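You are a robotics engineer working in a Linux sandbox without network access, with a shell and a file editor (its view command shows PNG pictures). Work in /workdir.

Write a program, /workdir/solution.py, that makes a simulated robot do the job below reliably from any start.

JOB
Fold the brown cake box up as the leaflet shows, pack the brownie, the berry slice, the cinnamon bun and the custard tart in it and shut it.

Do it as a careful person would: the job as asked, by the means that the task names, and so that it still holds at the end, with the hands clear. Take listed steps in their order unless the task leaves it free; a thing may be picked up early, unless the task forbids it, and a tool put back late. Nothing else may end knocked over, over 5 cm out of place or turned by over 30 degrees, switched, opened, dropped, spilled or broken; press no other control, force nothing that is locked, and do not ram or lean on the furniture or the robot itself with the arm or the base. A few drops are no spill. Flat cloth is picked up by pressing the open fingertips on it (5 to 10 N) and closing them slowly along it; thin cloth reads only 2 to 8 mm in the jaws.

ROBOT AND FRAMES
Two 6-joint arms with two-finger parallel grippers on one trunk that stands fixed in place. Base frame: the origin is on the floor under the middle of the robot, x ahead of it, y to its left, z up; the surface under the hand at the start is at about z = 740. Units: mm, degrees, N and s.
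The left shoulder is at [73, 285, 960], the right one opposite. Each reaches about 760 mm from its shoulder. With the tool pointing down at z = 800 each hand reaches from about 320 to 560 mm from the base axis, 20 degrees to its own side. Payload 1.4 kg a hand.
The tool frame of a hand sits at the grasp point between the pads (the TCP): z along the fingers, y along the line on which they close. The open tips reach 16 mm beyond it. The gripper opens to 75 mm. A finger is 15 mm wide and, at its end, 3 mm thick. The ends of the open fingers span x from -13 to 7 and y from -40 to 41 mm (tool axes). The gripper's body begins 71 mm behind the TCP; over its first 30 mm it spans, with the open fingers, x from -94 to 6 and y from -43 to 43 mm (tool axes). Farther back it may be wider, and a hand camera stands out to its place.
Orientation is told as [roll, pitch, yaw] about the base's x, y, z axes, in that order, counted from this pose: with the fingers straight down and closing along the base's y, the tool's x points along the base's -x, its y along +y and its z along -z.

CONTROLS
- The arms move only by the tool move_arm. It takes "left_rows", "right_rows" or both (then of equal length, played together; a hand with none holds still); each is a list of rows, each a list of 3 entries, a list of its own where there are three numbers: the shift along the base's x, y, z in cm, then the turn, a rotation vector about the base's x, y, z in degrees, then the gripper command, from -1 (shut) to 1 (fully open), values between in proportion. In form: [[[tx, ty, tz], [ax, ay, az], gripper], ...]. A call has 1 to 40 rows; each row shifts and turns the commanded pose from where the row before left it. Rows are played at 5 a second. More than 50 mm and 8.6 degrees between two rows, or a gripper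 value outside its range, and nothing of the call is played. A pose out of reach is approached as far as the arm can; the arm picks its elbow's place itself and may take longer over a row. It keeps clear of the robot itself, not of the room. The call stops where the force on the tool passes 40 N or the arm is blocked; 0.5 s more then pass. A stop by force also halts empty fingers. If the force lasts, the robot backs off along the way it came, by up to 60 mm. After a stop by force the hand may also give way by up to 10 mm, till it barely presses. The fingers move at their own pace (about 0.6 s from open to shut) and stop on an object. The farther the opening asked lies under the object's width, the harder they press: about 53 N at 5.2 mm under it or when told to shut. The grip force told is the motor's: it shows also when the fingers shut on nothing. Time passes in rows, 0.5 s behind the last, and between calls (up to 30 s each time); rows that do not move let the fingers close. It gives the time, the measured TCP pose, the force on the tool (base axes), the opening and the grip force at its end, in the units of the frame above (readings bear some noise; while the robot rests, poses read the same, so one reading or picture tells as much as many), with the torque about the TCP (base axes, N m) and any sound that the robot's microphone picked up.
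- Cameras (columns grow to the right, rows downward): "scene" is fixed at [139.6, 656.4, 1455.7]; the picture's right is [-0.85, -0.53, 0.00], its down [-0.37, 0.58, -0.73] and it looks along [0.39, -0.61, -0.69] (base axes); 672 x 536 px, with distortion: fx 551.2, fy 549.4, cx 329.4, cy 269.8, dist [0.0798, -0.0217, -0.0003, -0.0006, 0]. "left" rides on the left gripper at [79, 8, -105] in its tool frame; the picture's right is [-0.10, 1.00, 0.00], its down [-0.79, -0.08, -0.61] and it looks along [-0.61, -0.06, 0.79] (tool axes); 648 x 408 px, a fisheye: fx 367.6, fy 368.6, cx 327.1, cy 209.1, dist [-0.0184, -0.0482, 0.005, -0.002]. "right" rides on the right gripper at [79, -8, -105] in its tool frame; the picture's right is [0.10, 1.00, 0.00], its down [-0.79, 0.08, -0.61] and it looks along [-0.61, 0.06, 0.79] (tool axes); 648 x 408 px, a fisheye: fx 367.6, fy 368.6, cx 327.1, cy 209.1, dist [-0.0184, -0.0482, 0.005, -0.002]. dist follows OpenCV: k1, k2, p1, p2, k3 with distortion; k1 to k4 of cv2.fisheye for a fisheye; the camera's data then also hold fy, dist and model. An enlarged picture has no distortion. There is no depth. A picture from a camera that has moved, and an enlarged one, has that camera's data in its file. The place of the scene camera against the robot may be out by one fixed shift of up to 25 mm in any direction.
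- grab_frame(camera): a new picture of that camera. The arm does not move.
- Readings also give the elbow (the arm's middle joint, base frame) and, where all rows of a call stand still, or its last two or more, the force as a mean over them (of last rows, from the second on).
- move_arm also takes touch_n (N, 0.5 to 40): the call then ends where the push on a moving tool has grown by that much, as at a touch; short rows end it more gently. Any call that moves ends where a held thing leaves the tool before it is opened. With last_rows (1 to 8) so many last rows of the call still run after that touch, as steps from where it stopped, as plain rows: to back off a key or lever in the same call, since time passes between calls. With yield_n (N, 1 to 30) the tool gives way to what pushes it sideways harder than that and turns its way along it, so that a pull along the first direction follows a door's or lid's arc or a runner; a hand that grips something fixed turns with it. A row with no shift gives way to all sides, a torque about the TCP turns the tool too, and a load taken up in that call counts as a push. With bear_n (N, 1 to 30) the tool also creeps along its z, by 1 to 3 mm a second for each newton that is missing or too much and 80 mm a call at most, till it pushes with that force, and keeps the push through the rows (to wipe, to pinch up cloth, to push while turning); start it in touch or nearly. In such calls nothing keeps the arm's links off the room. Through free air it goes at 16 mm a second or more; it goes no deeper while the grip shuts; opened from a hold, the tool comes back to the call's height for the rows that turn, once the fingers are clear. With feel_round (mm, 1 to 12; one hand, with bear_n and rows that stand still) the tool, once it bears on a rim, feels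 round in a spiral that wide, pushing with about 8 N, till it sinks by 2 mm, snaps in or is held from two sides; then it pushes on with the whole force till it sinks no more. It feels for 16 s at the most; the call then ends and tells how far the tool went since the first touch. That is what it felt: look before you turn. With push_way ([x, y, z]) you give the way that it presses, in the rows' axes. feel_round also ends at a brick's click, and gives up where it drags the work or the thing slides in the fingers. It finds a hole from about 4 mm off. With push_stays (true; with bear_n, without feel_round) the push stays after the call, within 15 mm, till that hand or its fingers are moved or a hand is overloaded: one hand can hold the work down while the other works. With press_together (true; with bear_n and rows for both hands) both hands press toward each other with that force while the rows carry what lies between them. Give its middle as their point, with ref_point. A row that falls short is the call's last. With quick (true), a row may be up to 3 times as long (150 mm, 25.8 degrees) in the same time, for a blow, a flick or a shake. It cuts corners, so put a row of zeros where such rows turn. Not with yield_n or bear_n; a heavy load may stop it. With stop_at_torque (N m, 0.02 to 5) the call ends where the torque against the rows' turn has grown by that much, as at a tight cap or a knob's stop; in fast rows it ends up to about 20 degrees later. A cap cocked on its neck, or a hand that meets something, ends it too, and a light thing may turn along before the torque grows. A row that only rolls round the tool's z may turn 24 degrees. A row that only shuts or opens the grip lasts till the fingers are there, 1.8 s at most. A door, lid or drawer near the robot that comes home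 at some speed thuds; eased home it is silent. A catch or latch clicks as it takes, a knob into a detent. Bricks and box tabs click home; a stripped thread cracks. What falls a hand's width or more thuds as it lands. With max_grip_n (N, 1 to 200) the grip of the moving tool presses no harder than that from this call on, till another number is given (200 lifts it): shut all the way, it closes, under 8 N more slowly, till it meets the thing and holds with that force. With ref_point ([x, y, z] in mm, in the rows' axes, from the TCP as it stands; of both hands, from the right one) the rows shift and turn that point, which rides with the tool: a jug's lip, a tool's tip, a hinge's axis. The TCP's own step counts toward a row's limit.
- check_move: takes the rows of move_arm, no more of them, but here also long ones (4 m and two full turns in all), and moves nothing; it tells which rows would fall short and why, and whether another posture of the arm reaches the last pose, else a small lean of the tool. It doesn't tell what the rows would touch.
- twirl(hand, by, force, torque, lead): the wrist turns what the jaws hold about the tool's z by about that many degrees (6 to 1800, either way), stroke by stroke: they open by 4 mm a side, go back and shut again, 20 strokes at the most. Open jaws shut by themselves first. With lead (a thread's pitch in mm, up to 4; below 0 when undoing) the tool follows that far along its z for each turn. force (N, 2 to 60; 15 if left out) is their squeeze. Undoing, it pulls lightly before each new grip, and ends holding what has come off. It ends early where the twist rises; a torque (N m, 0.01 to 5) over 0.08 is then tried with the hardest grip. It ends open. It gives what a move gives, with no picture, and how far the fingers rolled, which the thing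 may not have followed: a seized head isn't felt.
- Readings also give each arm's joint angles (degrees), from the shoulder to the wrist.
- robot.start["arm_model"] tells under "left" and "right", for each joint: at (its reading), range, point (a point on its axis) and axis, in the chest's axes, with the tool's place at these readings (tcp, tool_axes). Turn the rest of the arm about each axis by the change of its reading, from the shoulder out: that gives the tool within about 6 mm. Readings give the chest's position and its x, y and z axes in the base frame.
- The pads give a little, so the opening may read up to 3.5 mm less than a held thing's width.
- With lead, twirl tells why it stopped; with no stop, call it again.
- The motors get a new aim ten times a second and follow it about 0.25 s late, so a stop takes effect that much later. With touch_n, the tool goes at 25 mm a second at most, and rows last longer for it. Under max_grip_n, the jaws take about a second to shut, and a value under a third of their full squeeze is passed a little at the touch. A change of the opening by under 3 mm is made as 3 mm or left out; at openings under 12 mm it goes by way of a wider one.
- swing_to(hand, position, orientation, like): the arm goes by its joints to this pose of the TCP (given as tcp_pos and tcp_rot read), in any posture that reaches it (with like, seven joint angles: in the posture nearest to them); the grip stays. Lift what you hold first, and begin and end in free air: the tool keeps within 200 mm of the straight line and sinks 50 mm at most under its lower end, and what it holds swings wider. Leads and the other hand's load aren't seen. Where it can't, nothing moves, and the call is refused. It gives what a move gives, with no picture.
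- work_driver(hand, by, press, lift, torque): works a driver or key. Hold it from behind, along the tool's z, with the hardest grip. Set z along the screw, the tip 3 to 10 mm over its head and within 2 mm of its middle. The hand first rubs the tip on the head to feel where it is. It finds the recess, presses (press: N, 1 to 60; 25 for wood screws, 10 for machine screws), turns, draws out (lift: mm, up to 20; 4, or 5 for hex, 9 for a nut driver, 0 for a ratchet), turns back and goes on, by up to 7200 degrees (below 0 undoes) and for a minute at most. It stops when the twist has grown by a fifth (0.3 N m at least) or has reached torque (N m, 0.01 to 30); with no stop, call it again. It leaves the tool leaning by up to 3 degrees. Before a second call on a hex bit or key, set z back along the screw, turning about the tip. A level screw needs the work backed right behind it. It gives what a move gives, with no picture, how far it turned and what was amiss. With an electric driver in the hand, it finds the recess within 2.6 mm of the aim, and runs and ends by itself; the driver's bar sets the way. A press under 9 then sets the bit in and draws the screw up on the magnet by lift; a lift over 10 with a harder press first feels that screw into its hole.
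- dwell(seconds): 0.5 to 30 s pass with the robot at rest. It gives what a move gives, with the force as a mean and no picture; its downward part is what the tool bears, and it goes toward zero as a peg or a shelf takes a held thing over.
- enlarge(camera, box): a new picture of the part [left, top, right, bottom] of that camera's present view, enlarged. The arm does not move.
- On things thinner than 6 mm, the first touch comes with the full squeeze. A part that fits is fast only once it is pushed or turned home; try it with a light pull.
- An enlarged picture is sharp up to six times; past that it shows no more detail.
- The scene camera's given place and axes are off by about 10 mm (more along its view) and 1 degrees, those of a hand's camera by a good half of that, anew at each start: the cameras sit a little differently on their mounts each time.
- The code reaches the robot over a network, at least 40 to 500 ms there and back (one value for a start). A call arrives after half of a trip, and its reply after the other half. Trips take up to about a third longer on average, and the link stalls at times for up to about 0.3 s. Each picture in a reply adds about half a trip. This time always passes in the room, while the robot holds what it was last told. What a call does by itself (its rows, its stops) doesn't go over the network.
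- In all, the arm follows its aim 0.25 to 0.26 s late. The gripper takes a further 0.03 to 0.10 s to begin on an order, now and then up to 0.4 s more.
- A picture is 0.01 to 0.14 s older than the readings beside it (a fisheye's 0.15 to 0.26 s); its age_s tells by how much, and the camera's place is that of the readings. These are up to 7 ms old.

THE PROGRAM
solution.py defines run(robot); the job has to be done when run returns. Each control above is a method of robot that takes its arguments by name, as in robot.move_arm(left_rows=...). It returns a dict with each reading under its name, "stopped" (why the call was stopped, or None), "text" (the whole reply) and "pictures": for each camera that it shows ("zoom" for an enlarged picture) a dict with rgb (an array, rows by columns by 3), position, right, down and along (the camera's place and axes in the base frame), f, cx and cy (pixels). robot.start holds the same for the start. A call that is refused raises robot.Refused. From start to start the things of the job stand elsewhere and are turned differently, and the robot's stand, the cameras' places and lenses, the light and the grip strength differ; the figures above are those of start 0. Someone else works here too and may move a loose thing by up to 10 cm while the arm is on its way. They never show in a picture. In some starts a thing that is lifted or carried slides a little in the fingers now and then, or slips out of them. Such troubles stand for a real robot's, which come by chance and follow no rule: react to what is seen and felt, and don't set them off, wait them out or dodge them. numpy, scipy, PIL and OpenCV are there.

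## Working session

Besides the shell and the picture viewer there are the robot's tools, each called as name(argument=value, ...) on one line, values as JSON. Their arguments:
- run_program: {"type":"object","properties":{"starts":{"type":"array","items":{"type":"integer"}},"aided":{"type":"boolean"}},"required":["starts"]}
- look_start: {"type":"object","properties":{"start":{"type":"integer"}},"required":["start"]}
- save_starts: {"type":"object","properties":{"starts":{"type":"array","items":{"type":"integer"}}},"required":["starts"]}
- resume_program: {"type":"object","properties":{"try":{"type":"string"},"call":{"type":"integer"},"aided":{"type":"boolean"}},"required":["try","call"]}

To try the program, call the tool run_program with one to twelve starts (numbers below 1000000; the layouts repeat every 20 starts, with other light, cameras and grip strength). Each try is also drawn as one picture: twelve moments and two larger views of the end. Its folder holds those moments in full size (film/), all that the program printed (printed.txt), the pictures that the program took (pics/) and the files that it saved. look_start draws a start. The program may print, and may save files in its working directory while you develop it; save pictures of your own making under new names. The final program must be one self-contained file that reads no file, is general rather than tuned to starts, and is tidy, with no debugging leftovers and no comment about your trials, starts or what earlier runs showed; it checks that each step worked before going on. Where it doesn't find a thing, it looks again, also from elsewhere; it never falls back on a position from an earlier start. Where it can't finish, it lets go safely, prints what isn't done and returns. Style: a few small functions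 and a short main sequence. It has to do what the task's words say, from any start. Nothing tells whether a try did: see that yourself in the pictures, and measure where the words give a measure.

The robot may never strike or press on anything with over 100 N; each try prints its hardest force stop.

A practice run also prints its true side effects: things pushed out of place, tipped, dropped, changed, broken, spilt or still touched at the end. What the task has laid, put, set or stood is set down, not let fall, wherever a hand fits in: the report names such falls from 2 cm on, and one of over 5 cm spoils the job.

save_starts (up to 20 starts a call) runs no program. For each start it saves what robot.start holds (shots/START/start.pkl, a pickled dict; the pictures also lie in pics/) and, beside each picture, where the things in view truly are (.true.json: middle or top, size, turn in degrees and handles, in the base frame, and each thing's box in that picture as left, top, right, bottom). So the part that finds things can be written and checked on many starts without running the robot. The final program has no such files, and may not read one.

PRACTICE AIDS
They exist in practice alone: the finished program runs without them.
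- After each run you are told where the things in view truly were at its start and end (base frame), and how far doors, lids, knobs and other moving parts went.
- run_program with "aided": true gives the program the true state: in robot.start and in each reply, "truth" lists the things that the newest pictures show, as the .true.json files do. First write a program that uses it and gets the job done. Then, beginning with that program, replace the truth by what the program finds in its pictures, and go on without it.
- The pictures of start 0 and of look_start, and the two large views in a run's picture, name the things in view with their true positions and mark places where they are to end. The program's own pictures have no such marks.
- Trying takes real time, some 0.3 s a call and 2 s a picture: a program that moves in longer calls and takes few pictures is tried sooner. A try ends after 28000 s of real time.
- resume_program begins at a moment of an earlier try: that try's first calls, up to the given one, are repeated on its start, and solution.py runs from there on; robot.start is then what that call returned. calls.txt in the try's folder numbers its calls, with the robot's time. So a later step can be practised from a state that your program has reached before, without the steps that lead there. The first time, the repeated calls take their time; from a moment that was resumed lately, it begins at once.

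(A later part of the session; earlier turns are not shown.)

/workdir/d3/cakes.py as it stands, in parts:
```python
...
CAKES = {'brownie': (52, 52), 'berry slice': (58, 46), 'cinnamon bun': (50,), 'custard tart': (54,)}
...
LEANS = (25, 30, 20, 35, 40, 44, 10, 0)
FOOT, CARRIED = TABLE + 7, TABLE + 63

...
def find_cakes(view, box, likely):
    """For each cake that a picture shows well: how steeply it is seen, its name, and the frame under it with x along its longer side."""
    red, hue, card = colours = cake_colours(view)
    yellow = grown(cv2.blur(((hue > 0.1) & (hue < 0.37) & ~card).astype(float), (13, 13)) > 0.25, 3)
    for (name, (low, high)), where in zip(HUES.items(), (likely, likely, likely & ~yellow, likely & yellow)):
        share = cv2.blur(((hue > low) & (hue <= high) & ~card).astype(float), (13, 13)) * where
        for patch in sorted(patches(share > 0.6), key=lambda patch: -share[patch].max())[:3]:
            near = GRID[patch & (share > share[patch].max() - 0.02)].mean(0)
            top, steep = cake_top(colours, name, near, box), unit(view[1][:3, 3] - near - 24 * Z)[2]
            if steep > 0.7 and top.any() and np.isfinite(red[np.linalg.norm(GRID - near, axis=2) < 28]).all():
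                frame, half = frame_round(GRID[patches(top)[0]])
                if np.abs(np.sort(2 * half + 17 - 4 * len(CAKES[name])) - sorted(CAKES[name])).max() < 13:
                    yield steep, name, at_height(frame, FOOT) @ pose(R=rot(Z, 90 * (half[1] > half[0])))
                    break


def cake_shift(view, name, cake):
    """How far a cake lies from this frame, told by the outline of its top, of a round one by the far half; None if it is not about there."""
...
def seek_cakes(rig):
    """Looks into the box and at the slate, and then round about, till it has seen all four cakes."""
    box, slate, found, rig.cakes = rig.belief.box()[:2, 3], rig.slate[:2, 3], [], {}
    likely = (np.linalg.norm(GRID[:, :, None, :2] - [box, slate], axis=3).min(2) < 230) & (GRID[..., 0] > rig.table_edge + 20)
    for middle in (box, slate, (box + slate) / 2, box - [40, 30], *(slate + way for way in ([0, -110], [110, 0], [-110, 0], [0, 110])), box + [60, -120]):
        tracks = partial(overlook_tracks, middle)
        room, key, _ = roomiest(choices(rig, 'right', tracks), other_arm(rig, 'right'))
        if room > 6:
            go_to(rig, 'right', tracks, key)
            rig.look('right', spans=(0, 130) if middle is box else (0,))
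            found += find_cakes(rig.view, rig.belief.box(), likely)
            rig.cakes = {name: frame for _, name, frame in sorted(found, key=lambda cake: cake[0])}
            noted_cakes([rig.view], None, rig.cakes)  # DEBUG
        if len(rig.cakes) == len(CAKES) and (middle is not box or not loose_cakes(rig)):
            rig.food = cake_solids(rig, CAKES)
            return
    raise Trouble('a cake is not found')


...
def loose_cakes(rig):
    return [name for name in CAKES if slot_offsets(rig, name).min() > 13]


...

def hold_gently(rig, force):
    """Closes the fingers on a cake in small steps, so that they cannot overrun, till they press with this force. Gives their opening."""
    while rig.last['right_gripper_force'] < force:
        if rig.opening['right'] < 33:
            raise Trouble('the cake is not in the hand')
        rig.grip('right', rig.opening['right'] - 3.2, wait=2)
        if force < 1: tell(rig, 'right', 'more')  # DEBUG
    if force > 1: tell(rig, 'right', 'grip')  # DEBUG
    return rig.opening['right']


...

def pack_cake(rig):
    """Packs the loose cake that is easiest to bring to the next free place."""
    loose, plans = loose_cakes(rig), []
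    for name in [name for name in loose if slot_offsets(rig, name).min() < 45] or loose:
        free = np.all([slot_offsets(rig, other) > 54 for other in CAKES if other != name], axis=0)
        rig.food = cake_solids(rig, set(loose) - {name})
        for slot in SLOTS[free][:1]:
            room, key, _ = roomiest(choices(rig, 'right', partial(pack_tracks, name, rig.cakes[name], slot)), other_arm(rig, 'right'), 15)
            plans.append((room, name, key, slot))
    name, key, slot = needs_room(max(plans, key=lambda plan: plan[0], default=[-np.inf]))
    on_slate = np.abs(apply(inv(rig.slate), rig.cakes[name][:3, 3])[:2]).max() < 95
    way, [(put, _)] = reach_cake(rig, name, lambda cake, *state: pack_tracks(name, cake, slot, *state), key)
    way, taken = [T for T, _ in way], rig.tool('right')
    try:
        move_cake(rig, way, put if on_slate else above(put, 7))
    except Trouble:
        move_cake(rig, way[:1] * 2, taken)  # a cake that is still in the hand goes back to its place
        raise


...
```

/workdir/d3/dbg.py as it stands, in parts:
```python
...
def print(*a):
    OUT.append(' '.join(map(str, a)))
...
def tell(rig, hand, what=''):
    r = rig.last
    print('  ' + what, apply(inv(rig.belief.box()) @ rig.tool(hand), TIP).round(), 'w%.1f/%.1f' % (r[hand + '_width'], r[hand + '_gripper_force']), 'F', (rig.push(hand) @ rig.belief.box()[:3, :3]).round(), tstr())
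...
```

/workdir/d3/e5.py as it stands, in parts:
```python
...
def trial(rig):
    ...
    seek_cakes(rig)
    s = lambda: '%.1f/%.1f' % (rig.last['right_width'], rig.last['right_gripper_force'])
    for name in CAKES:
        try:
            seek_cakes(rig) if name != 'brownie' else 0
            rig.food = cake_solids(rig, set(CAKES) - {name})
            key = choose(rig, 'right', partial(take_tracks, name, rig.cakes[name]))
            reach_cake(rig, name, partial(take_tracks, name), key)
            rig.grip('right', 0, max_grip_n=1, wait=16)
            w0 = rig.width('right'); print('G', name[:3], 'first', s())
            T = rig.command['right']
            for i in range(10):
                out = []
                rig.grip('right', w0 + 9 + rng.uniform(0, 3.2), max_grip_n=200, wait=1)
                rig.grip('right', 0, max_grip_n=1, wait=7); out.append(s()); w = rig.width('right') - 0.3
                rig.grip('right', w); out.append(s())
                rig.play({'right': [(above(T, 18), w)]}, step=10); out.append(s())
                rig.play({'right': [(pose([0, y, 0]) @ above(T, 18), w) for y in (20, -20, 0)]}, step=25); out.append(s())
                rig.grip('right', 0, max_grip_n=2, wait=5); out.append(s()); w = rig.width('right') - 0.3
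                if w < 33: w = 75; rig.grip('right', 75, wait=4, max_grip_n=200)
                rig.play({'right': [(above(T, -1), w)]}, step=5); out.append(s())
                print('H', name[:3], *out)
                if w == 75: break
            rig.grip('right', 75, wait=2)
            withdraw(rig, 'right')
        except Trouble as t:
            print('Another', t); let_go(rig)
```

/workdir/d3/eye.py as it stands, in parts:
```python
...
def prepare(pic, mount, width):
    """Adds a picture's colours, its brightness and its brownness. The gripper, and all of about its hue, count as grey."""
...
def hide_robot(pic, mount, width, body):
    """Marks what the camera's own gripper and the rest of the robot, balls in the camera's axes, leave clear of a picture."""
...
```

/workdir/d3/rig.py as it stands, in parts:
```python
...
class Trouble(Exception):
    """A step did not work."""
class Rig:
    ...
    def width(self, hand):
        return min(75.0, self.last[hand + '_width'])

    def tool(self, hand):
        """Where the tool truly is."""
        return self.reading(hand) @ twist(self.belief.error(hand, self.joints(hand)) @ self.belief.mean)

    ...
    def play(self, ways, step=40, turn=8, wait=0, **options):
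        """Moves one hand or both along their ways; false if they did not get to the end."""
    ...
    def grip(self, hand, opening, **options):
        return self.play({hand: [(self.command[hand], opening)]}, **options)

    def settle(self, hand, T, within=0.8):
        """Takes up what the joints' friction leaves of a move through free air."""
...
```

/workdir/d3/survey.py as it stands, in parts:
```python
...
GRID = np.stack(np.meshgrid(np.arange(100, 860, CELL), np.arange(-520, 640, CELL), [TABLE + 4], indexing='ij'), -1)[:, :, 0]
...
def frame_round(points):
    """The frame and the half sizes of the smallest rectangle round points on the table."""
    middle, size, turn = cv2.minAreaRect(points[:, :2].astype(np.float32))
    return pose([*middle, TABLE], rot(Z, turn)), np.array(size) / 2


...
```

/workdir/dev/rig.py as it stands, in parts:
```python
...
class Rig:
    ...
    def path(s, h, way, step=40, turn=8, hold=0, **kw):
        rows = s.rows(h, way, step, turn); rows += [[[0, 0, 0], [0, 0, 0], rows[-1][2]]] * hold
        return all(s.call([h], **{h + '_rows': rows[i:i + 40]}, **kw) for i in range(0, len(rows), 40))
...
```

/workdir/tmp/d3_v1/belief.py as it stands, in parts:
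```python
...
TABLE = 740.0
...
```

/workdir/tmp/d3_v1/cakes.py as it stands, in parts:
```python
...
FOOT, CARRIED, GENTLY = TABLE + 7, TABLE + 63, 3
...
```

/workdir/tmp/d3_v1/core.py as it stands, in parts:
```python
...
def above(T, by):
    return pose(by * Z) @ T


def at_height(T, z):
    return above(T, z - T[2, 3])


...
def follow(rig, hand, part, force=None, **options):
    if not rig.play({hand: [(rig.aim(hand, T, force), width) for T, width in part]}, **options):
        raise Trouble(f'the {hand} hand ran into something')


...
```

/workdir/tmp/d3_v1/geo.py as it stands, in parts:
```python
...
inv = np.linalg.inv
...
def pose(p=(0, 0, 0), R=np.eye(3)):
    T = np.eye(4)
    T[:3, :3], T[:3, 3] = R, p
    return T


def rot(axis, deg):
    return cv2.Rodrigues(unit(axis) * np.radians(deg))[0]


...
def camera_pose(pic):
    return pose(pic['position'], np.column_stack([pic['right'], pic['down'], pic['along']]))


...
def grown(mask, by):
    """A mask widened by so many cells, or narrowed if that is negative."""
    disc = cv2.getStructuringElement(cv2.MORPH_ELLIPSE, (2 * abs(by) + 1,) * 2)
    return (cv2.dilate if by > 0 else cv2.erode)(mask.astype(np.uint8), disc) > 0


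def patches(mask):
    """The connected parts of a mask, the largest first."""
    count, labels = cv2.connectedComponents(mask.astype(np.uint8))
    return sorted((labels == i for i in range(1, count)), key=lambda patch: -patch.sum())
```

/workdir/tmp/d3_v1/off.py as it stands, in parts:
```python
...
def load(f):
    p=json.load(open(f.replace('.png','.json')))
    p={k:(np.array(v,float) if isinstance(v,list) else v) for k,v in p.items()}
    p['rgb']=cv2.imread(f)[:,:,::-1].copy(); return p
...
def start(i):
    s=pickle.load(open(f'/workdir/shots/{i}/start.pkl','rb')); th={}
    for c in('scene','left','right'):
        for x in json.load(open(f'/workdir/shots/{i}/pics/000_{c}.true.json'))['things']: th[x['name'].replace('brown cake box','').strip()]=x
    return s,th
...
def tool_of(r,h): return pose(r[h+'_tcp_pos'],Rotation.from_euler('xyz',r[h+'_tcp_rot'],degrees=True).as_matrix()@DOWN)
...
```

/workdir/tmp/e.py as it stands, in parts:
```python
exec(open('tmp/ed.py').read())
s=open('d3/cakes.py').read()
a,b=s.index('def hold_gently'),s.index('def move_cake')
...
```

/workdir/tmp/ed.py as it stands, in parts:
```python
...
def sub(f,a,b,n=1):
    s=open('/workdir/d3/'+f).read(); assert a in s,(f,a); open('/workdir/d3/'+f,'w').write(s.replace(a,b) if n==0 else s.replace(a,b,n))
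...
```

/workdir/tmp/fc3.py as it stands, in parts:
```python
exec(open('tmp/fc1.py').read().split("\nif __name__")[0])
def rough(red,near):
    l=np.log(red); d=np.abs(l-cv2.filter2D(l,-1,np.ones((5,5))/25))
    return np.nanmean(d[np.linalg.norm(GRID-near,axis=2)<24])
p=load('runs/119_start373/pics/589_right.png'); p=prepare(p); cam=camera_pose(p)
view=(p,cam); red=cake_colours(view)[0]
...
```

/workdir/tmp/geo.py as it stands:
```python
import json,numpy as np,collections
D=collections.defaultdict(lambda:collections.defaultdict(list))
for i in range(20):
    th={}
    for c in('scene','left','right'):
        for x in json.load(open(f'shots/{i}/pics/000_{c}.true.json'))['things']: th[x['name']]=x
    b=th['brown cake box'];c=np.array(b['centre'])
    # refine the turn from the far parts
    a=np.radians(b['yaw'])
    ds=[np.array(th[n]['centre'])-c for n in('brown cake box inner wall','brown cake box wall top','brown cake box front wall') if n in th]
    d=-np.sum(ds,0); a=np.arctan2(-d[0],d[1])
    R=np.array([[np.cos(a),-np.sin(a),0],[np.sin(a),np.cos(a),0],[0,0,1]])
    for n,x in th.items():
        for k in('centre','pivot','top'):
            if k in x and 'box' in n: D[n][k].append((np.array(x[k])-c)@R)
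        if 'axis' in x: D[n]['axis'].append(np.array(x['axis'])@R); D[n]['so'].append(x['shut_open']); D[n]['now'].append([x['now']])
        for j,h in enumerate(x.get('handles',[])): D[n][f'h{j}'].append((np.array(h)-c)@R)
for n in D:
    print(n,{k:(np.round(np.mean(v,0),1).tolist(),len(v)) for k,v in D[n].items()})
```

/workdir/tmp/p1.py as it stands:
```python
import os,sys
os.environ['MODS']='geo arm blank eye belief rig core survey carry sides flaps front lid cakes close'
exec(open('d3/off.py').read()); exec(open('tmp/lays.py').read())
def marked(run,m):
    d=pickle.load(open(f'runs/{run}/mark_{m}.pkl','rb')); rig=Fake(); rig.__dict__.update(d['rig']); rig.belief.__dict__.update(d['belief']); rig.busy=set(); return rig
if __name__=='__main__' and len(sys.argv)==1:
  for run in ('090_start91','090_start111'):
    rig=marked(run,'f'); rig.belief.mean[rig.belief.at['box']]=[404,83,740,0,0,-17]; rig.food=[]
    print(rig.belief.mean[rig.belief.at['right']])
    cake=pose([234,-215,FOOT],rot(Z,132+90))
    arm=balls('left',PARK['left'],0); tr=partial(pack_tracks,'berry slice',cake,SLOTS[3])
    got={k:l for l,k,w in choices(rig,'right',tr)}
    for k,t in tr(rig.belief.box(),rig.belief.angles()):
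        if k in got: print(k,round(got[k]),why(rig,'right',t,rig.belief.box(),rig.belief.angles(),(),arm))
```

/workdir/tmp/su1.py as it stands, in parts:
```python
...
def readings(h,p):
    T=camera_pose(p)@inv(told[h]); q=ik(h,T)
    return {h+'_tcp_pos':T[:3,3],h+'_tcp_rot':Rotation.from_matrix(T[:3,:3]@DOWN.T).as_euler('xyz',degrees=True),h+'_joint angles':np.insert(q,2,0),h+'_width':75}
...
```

```bash
cd /workdir && cat d3/eye.py; head -12 tmp/su5.py
```

```text
# ---------------------------------------------------------------- seeing

BROWN, GRAIN = 0.22, 0.3
FINGER = [np.array([[6, 22.3, -46], [6.3, 17.8, -36], [5.3, 7.75, -9], [6.4, 2.8, 14]]), np.array([[6.5, 2, 15.3], [6.5, 0.8, 15.3]]),
          np.array([[4.5, 0, 16], [-5, 0, 16], [-18, 0.1, 2], [-37.3, 1.3, -20]])]


def gripper_in(pic, mount, width):
    """Marks where a camera's own gripper lies in its picture."""
    covered = np.zeros(pic['rgb'].shape[:2], np.uint8)
    finger = np.vstack([FINGER[0], FINGER[2], [[-80, 0, -68], [7, 0, -72], [7, 25, -72], [7, 25, -58]]]) + [0, width / 2, 0]
    palm = np.array([[x, y, z] for x, z in ((9, -66), (9, -100), (-90, -70)) for y in np.linspace(-45, 45, 7)])
    for part in (finger, finger * [1, -1, 1], palm):
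        cv2.fillConvexPoly(covered, cv2.convexHull(project(pic, apply(inv(mount), part)).astype(np.int32)), 1)
    return covered > 0


def prepare(pic, mount, width):
    """Adds a picture's colours, its brightness and its brownness. The gripper, and all of about its hue, count as grey."""
    rgb = cv2.GaussianBlur(pic['rgb'].astype(np.float32), (0, 0), 0.8)
    hues = (rgb + 1) / (rgb.mean(2, keepdims=True) + 1)
    plain = (np.abs(hues - np.median(hues[gripper_in(pic, mount, width)], axis=0)).max(2) < 0.07) & (rgb.max(2) < 245) & (rgb.min(2) > 15)
    rgb = np.where(rgb < 250, np.minimum(rgb / np.median(hues[plain][::9], axis=0), 255), rgb)
    pic['colour'], pic['grey'], pic['brown'] = rgb, rgb.mean(2), rgb[..., 0] - rgb[..., 2]
    return pic


def finger_outline(width):
    parts = [along(line, step) for line, step in zip(FINGER, (3, 0.3, 2.5))]
    P, ways = np.vstack([p[0] for p in parts]) + [0, width / 2, 0], np.vstack([p[1] for p in parts])
    return np.vstack([P, P * [1, -1, 1]]), np.vstack([-ways, ways * [1, -1, 1]])


def solve(residuals, x, information, rounds=2, soft=1.0):
    """Robust Gauss-Newton steps on residuals(x), with x expected near zero; gives x and its information."""
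    for _ in range(rounds):
        r = residuals(x)
        J = np.column_stack([(residuals(x + d) - r) * 100 for d in np.eye(len(x)) / 100])
        step = np.zeros(len(x))
        for _ in range(6):
            w = 1 / (1 + ((r + J @ step) / soft)**2)
            H = J.T * w @ J * GRAIN / soft**2 + information
            step = -np.linalg.solve(H, J.T @ (w * r) * GRAIN / soft**2 + information @ x)
        x = x + step
    return x, H


def camera_in_hand(pic, mount, width):
    """The share of the fingers' outline that a picture shows, and from that where the camera truly sits in the tool's frame."""
    P, ways = finger_outline(width)

    def seen(x):
        T = inv(mount @ twist(x))
        return image_normals(pic, apply(T, P), ways @ T[:3, :3].T)

    n = seen(np.zeros(6))[1]
    shifts = np.stack(np.meshgrid(*[np.arange(-21, 22, 1.5)] * 3), -1).reshape(-1, 3)
    uv, light = project(pic, apply(inv(mount), P[::2]) - shifts[:, None]), np.log(cv2.GaussianBlur(pic['grey'], (0, 0), 1.5) + 10)
    contrast = np.clip(sample(light, uv + 3 * n[::2]) - sample(light, uv - 3 * n[::2]), -0.5, 0.5).sum(1)
    x = np.r_[shifts[contrast.argmax()], 0, 0, 0]
    for reach in (6, 4, 3):
        (uv, n), s = seen(x), np.arange(-reach - 1, reach + 2.0)
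        profile = sample(pic['grey'], uv[:, None] + s[:, None] * n[:, None])
        offset, height = best_step(profile[:, 2:] - profile[:, :-2], s[1:-1])
        goal, good = uv + offset[:, None] * n, height > 8
        x, _ = solve(lambda x: ((seen(x)[0] - goal) * n).sum(1)[good], x, np.diag(1 / np.array([8, 8, 8, 0.4, 0.4, 0.4])**2), soft=reach / 10)
    return np.mean(good & (np.abs(((seen(x)[0] - goal) * n).sum(1)) < 1)), mount @ twist(x)


def hide_robot(pic, mount, width, body):
    """Marks what the camera's own gripper and the rest of the robot, balls in the camera's axes, leave clear of a picture."""
    covered = np.ones(pic['grey'].shape, np.uint8)
    cv2.circle(covered, (round(pic['cx']), round(pic['cy'])), round(0.94 * pic['f']), 0, -1)
    for *middle, radius in body:
        if middle[2] > radius:
            cv2.circle(covered, project(pic, np.array(middle)).astype(int).tolist(), int(pic['f'] * radius / np.linalg.norm(middle)), 1, -1)
    pic['clear'] = ~grown(covered | gripper_in(pic, mount, width), 3)


def find_edges(pic, places, reach, skip):
    """Looks across each of the box's expected edges for the real one: index, pixel found, normal; and those sought."""
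    i, uv, n, outline = visible_edges(pic, places)
    use = (outline | (reach <= 7)) & ~owned_by(skip)[i]
    i, uv, n, outline = i[use], uv[use], n[use], outline[use]
    if not len(i):
        return i, uv, n, i
    s = np.arange(-reach - 3, reach + 4.0)
    at = uv[:, None] + s[:, None] * n[:, None]
    grey, brown = (sum(sample(pic[k], at + d * n[:, None, ::-1] * [1, -1]) for d in (-1.5, 0, 1.5)) / 3 for k in ('grey', 'brown'))
    tint, before, after = brown / (grey + 10), slice(0, -6), slice(6, None)
    drop = (brown[:, 2:-4] - brown[:, 4:-2]) * (tint[:, before] > BROWN) * (tint[:, after] < BROWN) * (grey[:, after] > 0.5 * grey[:, before])
    change = np.abs(grey[:, 2:-4] - grey[:, 4:-2]) * (tint[:, before] > BROWN) * (tint[:, after] > BROWN)
    offset, height = best_step(np.where(outline[:, None], drop, change), s[3:-3])
    goal = uv + offset[:, None] * n
    good = (height > 5) & (sample(pic['clear'].astype(np.float32), goal)[:] > 0.9)
    return i[good], goal[good], n[good], i
exec(open('tmp/p1.py').read().split("if __name__")[0])
import glob
rows={}
for n in sorted(int(os.path.basename(f)[:-4]) for f in glob.glob('tmp/su/*.pkl')):
    views,box=pickle.load(open(f'tmp/su/{n}.pkl','rb')); rig=Fake(); rig.belief.mean[rig.belief.at['box']]=untwist(box)
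    for p,_ in views: p['colour']=p['colour'].astype(np.float32)
    ok=furnish(rig,views); ref=layout(n%20).leaflet; probe=np.array([[450,y,760,0] for y in (0,200,400)])
    rows.setdefault(n%20,[]).append([ok,np.linalg.norm(rig.slate[:2,3]-SLATE[n%20][:2]),*[clearance(p[None],rig.leaflet)-clearance(p[None],ref) for p in probe],rig.table_edge-EDGE[n%20]])
for k in sorted(rows): print(k,np.min(rows[k],0).round(),np.max(rows[k],0).round())
```

```bash
cd /workdir && python3 - <<'EOF'
s=open('tmp/fc3.py').read()
s=s.replace('''exec(open('tmp/fc1.py').read().split("\\nif __name")[0])''','''exec(open('tmp/fc1.py').read().split("\\nif __name")[0].replace('prepare(dict(p))','prepare(dict(p),MOUNT,75)'))
s0=start(0)[0]; MOUNT=inv(tool_of(s0,'right'))@camera_pose(s0['pictures']['right'])''').replace("p=prepare(p);","p=prepare(p,MOUNT,75); hide_robot(p,MOUNT,75,[]);")
open('tmp/fc3.py','w').write(s)
EOF
time python3 tmp/fc3.py '09*' 2>&1 | tail -20
```

```text
Traceback (most recent call last):
  File "/workdir/tmp/fc3.py", line 5, in <module>
    p=load('runs/119_start373/pics/589_right.png'); p=prepare(p,MOUNT,75); hide_robot(p,MOUNT,75,[]); cam=camera_pose(p)
                                                                ^^^^^
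NameError: name 'MOUNT' is not defined
real	0m0.365s
user	0m0.537s
sys	0m0.027s
```

```bash
cd /workdir && python3 - <<'EOF'
L=open('tmp/fc3.py').read().split('\n')
L[0]='''exec(open('tmp/fc1.py').read().split("\\nif __name")[0].replace('prepare(dict(p))','prepare(dict(p),MOUNT,75)'))
s0=start(0)[0]; MOUNT=inv(tool_of(s0,'right'))@camera_pose(s0['pictures']['right'])'''
open('tmp/fc3.py','w').write('\n'.join(L))
EOF
time python3 tmp/fc3.py '09*' 2>&1 | tail -20
```

```text
brownie [334.9  71.3] 0.042 [-0.43  0.    0.  ]
berry slice [426.7 100.4] 0.035 [-0.43  0.    0.  ]
cinnamon bun [361. 134.] 0.095 [ 0.35 -1.5   0.  ]
custard tart [362.45 133.04] 0.098 [-1.14 -2.57  0.  ]
brownie 126 [0.039 0.044 0.047 0.053 0.058 0.06  0.067] 1.0
berry slice 120 [0.024 0.027 0.033 0.047 0.06  0.063 0.064] 1.0
cinnamon bun 120 [0.105 0.113 0.134 0.157 0.184 0.198 0.202] 1.0
custard tart 125 [0.074 0.078 0.081 0.092 0.108 0.114 0.119] 0.99
floor 250 [0.008 0.009 0.01  0.012 0.014 0.016 0.02 ] 0.0
false 1 [0.096 0.096 0.096 0.096 0.096 0.096 0.096] 1.0
real	1m2.741s
user	1m0.656s
sys	0m2.341s
```

```bash
cd /workdir && cp d3/cakes.py tmp/cakes_v7.py && cat d3/head.txt | tail -12; head -14 d3/geo.py; python3 - <<'EOF'
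exec(open('tmp/ed.py').read())
sub('cakes.py',"""            if steep > 0.7 and top.any() and np.isfinite(red[np.linalg.norm(GRID - near, axis=2) < 28]).all():
                frame, half = frame_round(GRID[patches(top)[0]])
                if np.abs(np.sort(2 * half + 17 - 4 * len(CAKES[name])) - sorted(CAKES[name])).max() < 13:
                    yield steep, name, at_height(frame, FOOT) @ pose(R=rot(Z, 90 * (half[1] > half[0])))
                    break
""","""            if steep > 0.7 and (top & where).sum() > top.sum() / 2 and np.isfinite(red[np.linalg.norm(GRID - near, axis=2) < 28]).all():
                frame, half = frame_round(GRID[patches(top)[0]])
                frame = at_height(frame, FOOT) @ pose(R=rot(Z, 90 * (half[1] > half[0])))
                if np.abs(np.sort(2 * half + 17 - 4 * len(CAKES[name])) - sorted(CAKES[name])).max() < 13 and cake_shift(view, name, frame) is not None:
                    yield steep, name, frame
                    break
""")
EOF
cat > tmp/fc4.py <<'EOF'
# all overlook pictures of final runs: old against new finder
exec(open('tmp/fc1.py').read().split("\nif __name")[0])
s0=start(0)[0]; MOUNT=inv(tool_of(s0,'right'))@camera_pose(s0['pictures']['right'])
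G=dict(globals()); exec(open('tmp/cakes_v7.py').read(),G)
n=0;tot=0
for f in sorted(glob.glob('runs/%s/pics/*_right.json'%sys.argv[1])):
    j=json.load(open(f)); k=int(os.path.basename(f).split('_')[0])
    if k<400 or j['position'][2]<1020 or j['along'][2]>-0.75: continue
    p=prepare(load(f[:-4]+'png'),MOUNT,75); hide_robot(p,MOUNT,75,[]); p['clear']=grown(p['clear'],-12); view=(p,camera_pose(p)); like=GRID[...,0]>200
    box=B(370,80,-25)
    a={m:T[:2,3] for _,m,T in G['find_cakes'](view,box,like)}; b={m:T[:2,3] for _,m,T in find_cakes(view,box,like)}; n+=1; tot+=len(b)
    d=[m for m in CAKES if (m in a)!=(m in b) or m in a and np.linalg.norm(a[m]-b[m])>3]
    close=[(x,y) for x in b for y in b if x<y and np.linalg.norm(b[x]-b[y])<45]
    if d or close: print(f[5:-11],[(m,a.get(m),b.get(m)) for m in d],close)
print(n,tot)
EOF
(python3 tmp/fc4.py '11[69]_*' > tmp/a.txt 2>&1 &  python3 tmp/fc4.py '1[01][125]_*' > tmp/b.txt 2>&1; wait); cat tmp/a.txt tmp/b.txt | cut -c1-200
```

```text
"""Folds the cake box from its flat blank as the leaflet shows, packs the four cakes in it and shuts it.

Every picture of a hand camera is fitted with a model of the blank. That keeps up a belief about the box's place, its
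crease angles and the arms' own errors. Each step is planned on that belief, looked at afterwards, and repeated till done.
Units: mm, degrees, N. In the box's frame x points to the right side wall, y to the lid and z up.
"""
import re
from contextlib import suppress
from copy import deepcopy
from functools import partial
from itertools import product

import cv2
import numpy as np
from scipy.spatial.transform import Rotation

X, Y, Z = np.eye(3)
DOWN = np.diag([-1.0, 1.0, -1.0])
inv = np.linalg.inv

116_start360/pics/511 [('berry slice', array([748.88,  88.03]), None)] []
116_start360/pics/593 [('berry slice', array([747.74,  87.06]), None)] []
116_start366/pics/557 [('berry slice', array([385. , -20.5]), None)] []
116_start366/pics/612 [('brownie', array([430.12, 172.42]), None)] []
116_start366/pics/644 [('brownie', array([431.73, 173.35]), None)] []
116_start369/pics/591 [('brownie', array([318.7,  47.9]), None)] []
116_start369/pics/618 [('brownie', array([320.2,  47.9]), None)] []
119_start371/pics/719 [('brownie', array([334.52,  96.71]), None)] []
119_start371/pics/746 [('brownie', array([333.7,  97.4]), None)] []
119_start373/pics/589 [('cinnamon bun', array([361., 134.]), None)] []
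119_start376/pics/631 [('berry slice', array([ 403.28, -293.7 ]), None)] []
119_start376/pics/698 [('brownie', array([332.08,  69.69]), None)] []
119_start376/pics/704 [('brownie', array([329.2,  71.9]), None)] []
119_start376/pics/734 [('brownie', array([331.94,  69.75]), None), ('cinnamon bun', array([393.7,  37.4]), None)] []
119_start376/pics/740 [('brownie', array([327.7,  70.4]), None)] []
119_start378/pics/663 [('cinnamon bun', array([344.5, 128. ]), None)] []
284 398
105_start340/pics/633 [('brownie', array([319.39,  62.32]), None)] []
105_start345/pics/550 [('berry slice', array([ 600.19, -107.04]), None)] []
105_start345/pics/567 [('berry slice', array([ 600.96, -105.16]), None)] []
105_start345/pics/588 [('berry slice', array([ 600.34, -105.88]), None)] []
105_start345/pics/607 [('berry slice', array([ 599.65, -107.32]), None)] []
111_start351/pics/633 [('brownie', array([329.99,  91.61]), None)] []
371 667
```

```bash
cd /workdir && python3 - <<'EOF'
exec(open('tmp/ed.py').read())
sub('cakes.py',"""                if np.abs(np.sort(2 * half + 17 - 4 * len(CAKES[name])) - sorted(CAKES[name])).max() < 13 and cake_shift(view, name, frame) is not None:
""","""                sized = np.abs(np.sort(2 * half + 17 - 4 * len(CAKES[name])) - sorted(CAKES[name])).max() < 13
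                if sized and (name != 'cinnamon bun' or cake_shift(view, name, frame) is not None):  # the bun has the card's hue
""")
sub('cakes.py',"""        if len(rig.cakes) == len(CAKES) and (middle is not box or not loose_cakes(rig)):
""","""        apart = all(np.linalg.norm((A - B)[:3, 3]) > 40 for A, B in combinations(rig.cakes.values(), 2))
        if apart and len(rig.cakes) == len(CAKES) and (middle is not box or not loose_cakes(rig)):
""")
sub('geo.py',"from itertools import product","from itertools import combinations, product")
s=open('d3/cakes.py').read()
a=s.index("def hold_gently"); b=s.index("def pack_cake(")
s=s[:a]+'''def squeeze(rig, opening):
    """Leaves the fingers at this opening; gives their force, as the middle one of three readings."""
    return np.median([rig.grip('right', opening) * rig.last['right_gripper_force'] for _ in range(3)])


def hold_gently(rig):
    """Shuts the fingers softly on a cake and halts them there. A slack hold is taken anew, as tightening it would dent the cake."""
    for least in (1.3, 1.3, 1.2, 1.1, 0.9):
        rig.grip('right', 0, max_grip_n=GENTLY, wait=15)
        tell(rig, 'right', 'grip')  # DEBUG
        if rig.width('right') < 30:
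            break
        if squeeze(rig, rig.width('right') - 0.3) > least:
            return
        rig.grip('right', min(75, rig.width('right') + 13.5), wait=4)
    raise Trouble('the fingers get no hold on the cake')


def move_cake(rig, way, put):
    """Lifts the cake that the fingers hold, carries it along these poses and sets it down."""
    opening = rig.opening['right']
    for poses, pace, within in ((way[:1], 10, np.inf), (way[1:], 25, 1.2), ([above(put, 9)], 8, 1.5)):
        if rig.last['right_gripper_force'] < 0.5 and squeeze(rig, opening) < 0.25:
            raise Trouble('the cake is not in the hand')
        follow(rig, 'right', [(T, opening) for T in poses], step=pace, turn=5)
        rig.settle('right', poses[-1], within)
    rig.play({'right': [(above(rig.command['right'], -7), opening)]}, step=3)
    tell(rig, 'right', 'put')  # DEBUG
    rig.grip('right', opening + 13, wait=5)
    follow(rig, 'right', [(way[-1], opening + 13)], step=10)


'''+s[b:]
s=s.replace("FOOT, CARRIED = TABLE + 7, TABLE + 63","FOOT, CARRIED, GENTLY = TABLE + 7, TABLE + 63, 1.3")
s=s.replace("""    way, taken = [T for T, _ in way], rig.tool('right')
""","""    way, taken = [T for T, _ in way], rig.tool('right')
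    hold_gently(rig)
""")
open('d3/cakes.py','w').write(s)
s=open('d3/e5.py').read()
a=s.index("            rig.grip('right', 0, max_grip_n=1, wait=16)"); b=s.index("            rig.grip('right', 75, wait=2)")
s=s[:a]+'''            T = rig.tool('right')
            for i in range(10):
                print('  %s off ' % name)
                hold_gently(rig); opening = rig.opening['right']; out = [s()]
                follow(rig, 'right', [(above(T, 45), opening)], step=10); out.append(s())
                follow(rig, 'right', [(pose([0, y, 0]) @ above(T, 45), opening) for y in (50, 0)], step=25); out.append(s())
                f = squeeze(rig, opening); out.append('%.1f/%.1f' % (rig.width('right'), f))
                print('H', name[:3], *out)
                if f < 0.25: break
                follow(rig, 'right', [(above(T, 7), opening)], step=10); rig.settle('right', above(T, 7), 1.5)
                rig.play({'right': [(above(rig.command['right'], -7), opening)]}, step=3)
                rig.grip('right', 75, wait=3, max_grip_n=200); rig.settle('right', T, 1.5)
'''+s[b:]
open('d3/e5.py','w').write(s)
EOF
grep -n "squeeze" d3/*.py | grep -v "^d3/e\|^d3/cakes" ; grep -n SPOIL d3/*.py; d3/mk.sh carry.py sides.py flaps.py front.py lid.py cakes.py close.py e5.py
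```

```text
d3/flaps.py:62:def squeeze_flap(rig, name):
d3/flaps.py:66:    print('  squeezed %.0f w%.1f' % (tang(name), rig.width('left')))  # DEBUG
d3/lid.py:85:    roll_flap(rig, name, roll, rest=67) if flat else squeeze_flap(rig, name)
d3/front.py:77:    if SPOIL and SPOIL.pop(): raise Trouble('spoilt on purpose')  # DEBUG
d3/front.py:116:SPOIL = []  # DEBUG
```

```bash
cd /workdir && python3 - <<'EOF'
exec(open('tmp/ed.py').read())
sub('cakes.py',"""    return np.median([rig.grip('right', opening) * rig.last['right_gripper_force'] for _ in range(3)])
""","""    forces = []
    for _ in range(3):
        rig.grip('right', opening)
        forces.append(rig.last['right_gripper_force'])
    return np.median(forces)
""")
EOF
d3/mk.sh carry.py sides.py flaps.py front.py lid.py cakes.py close.py e5.py
```

```text
(no output)
```

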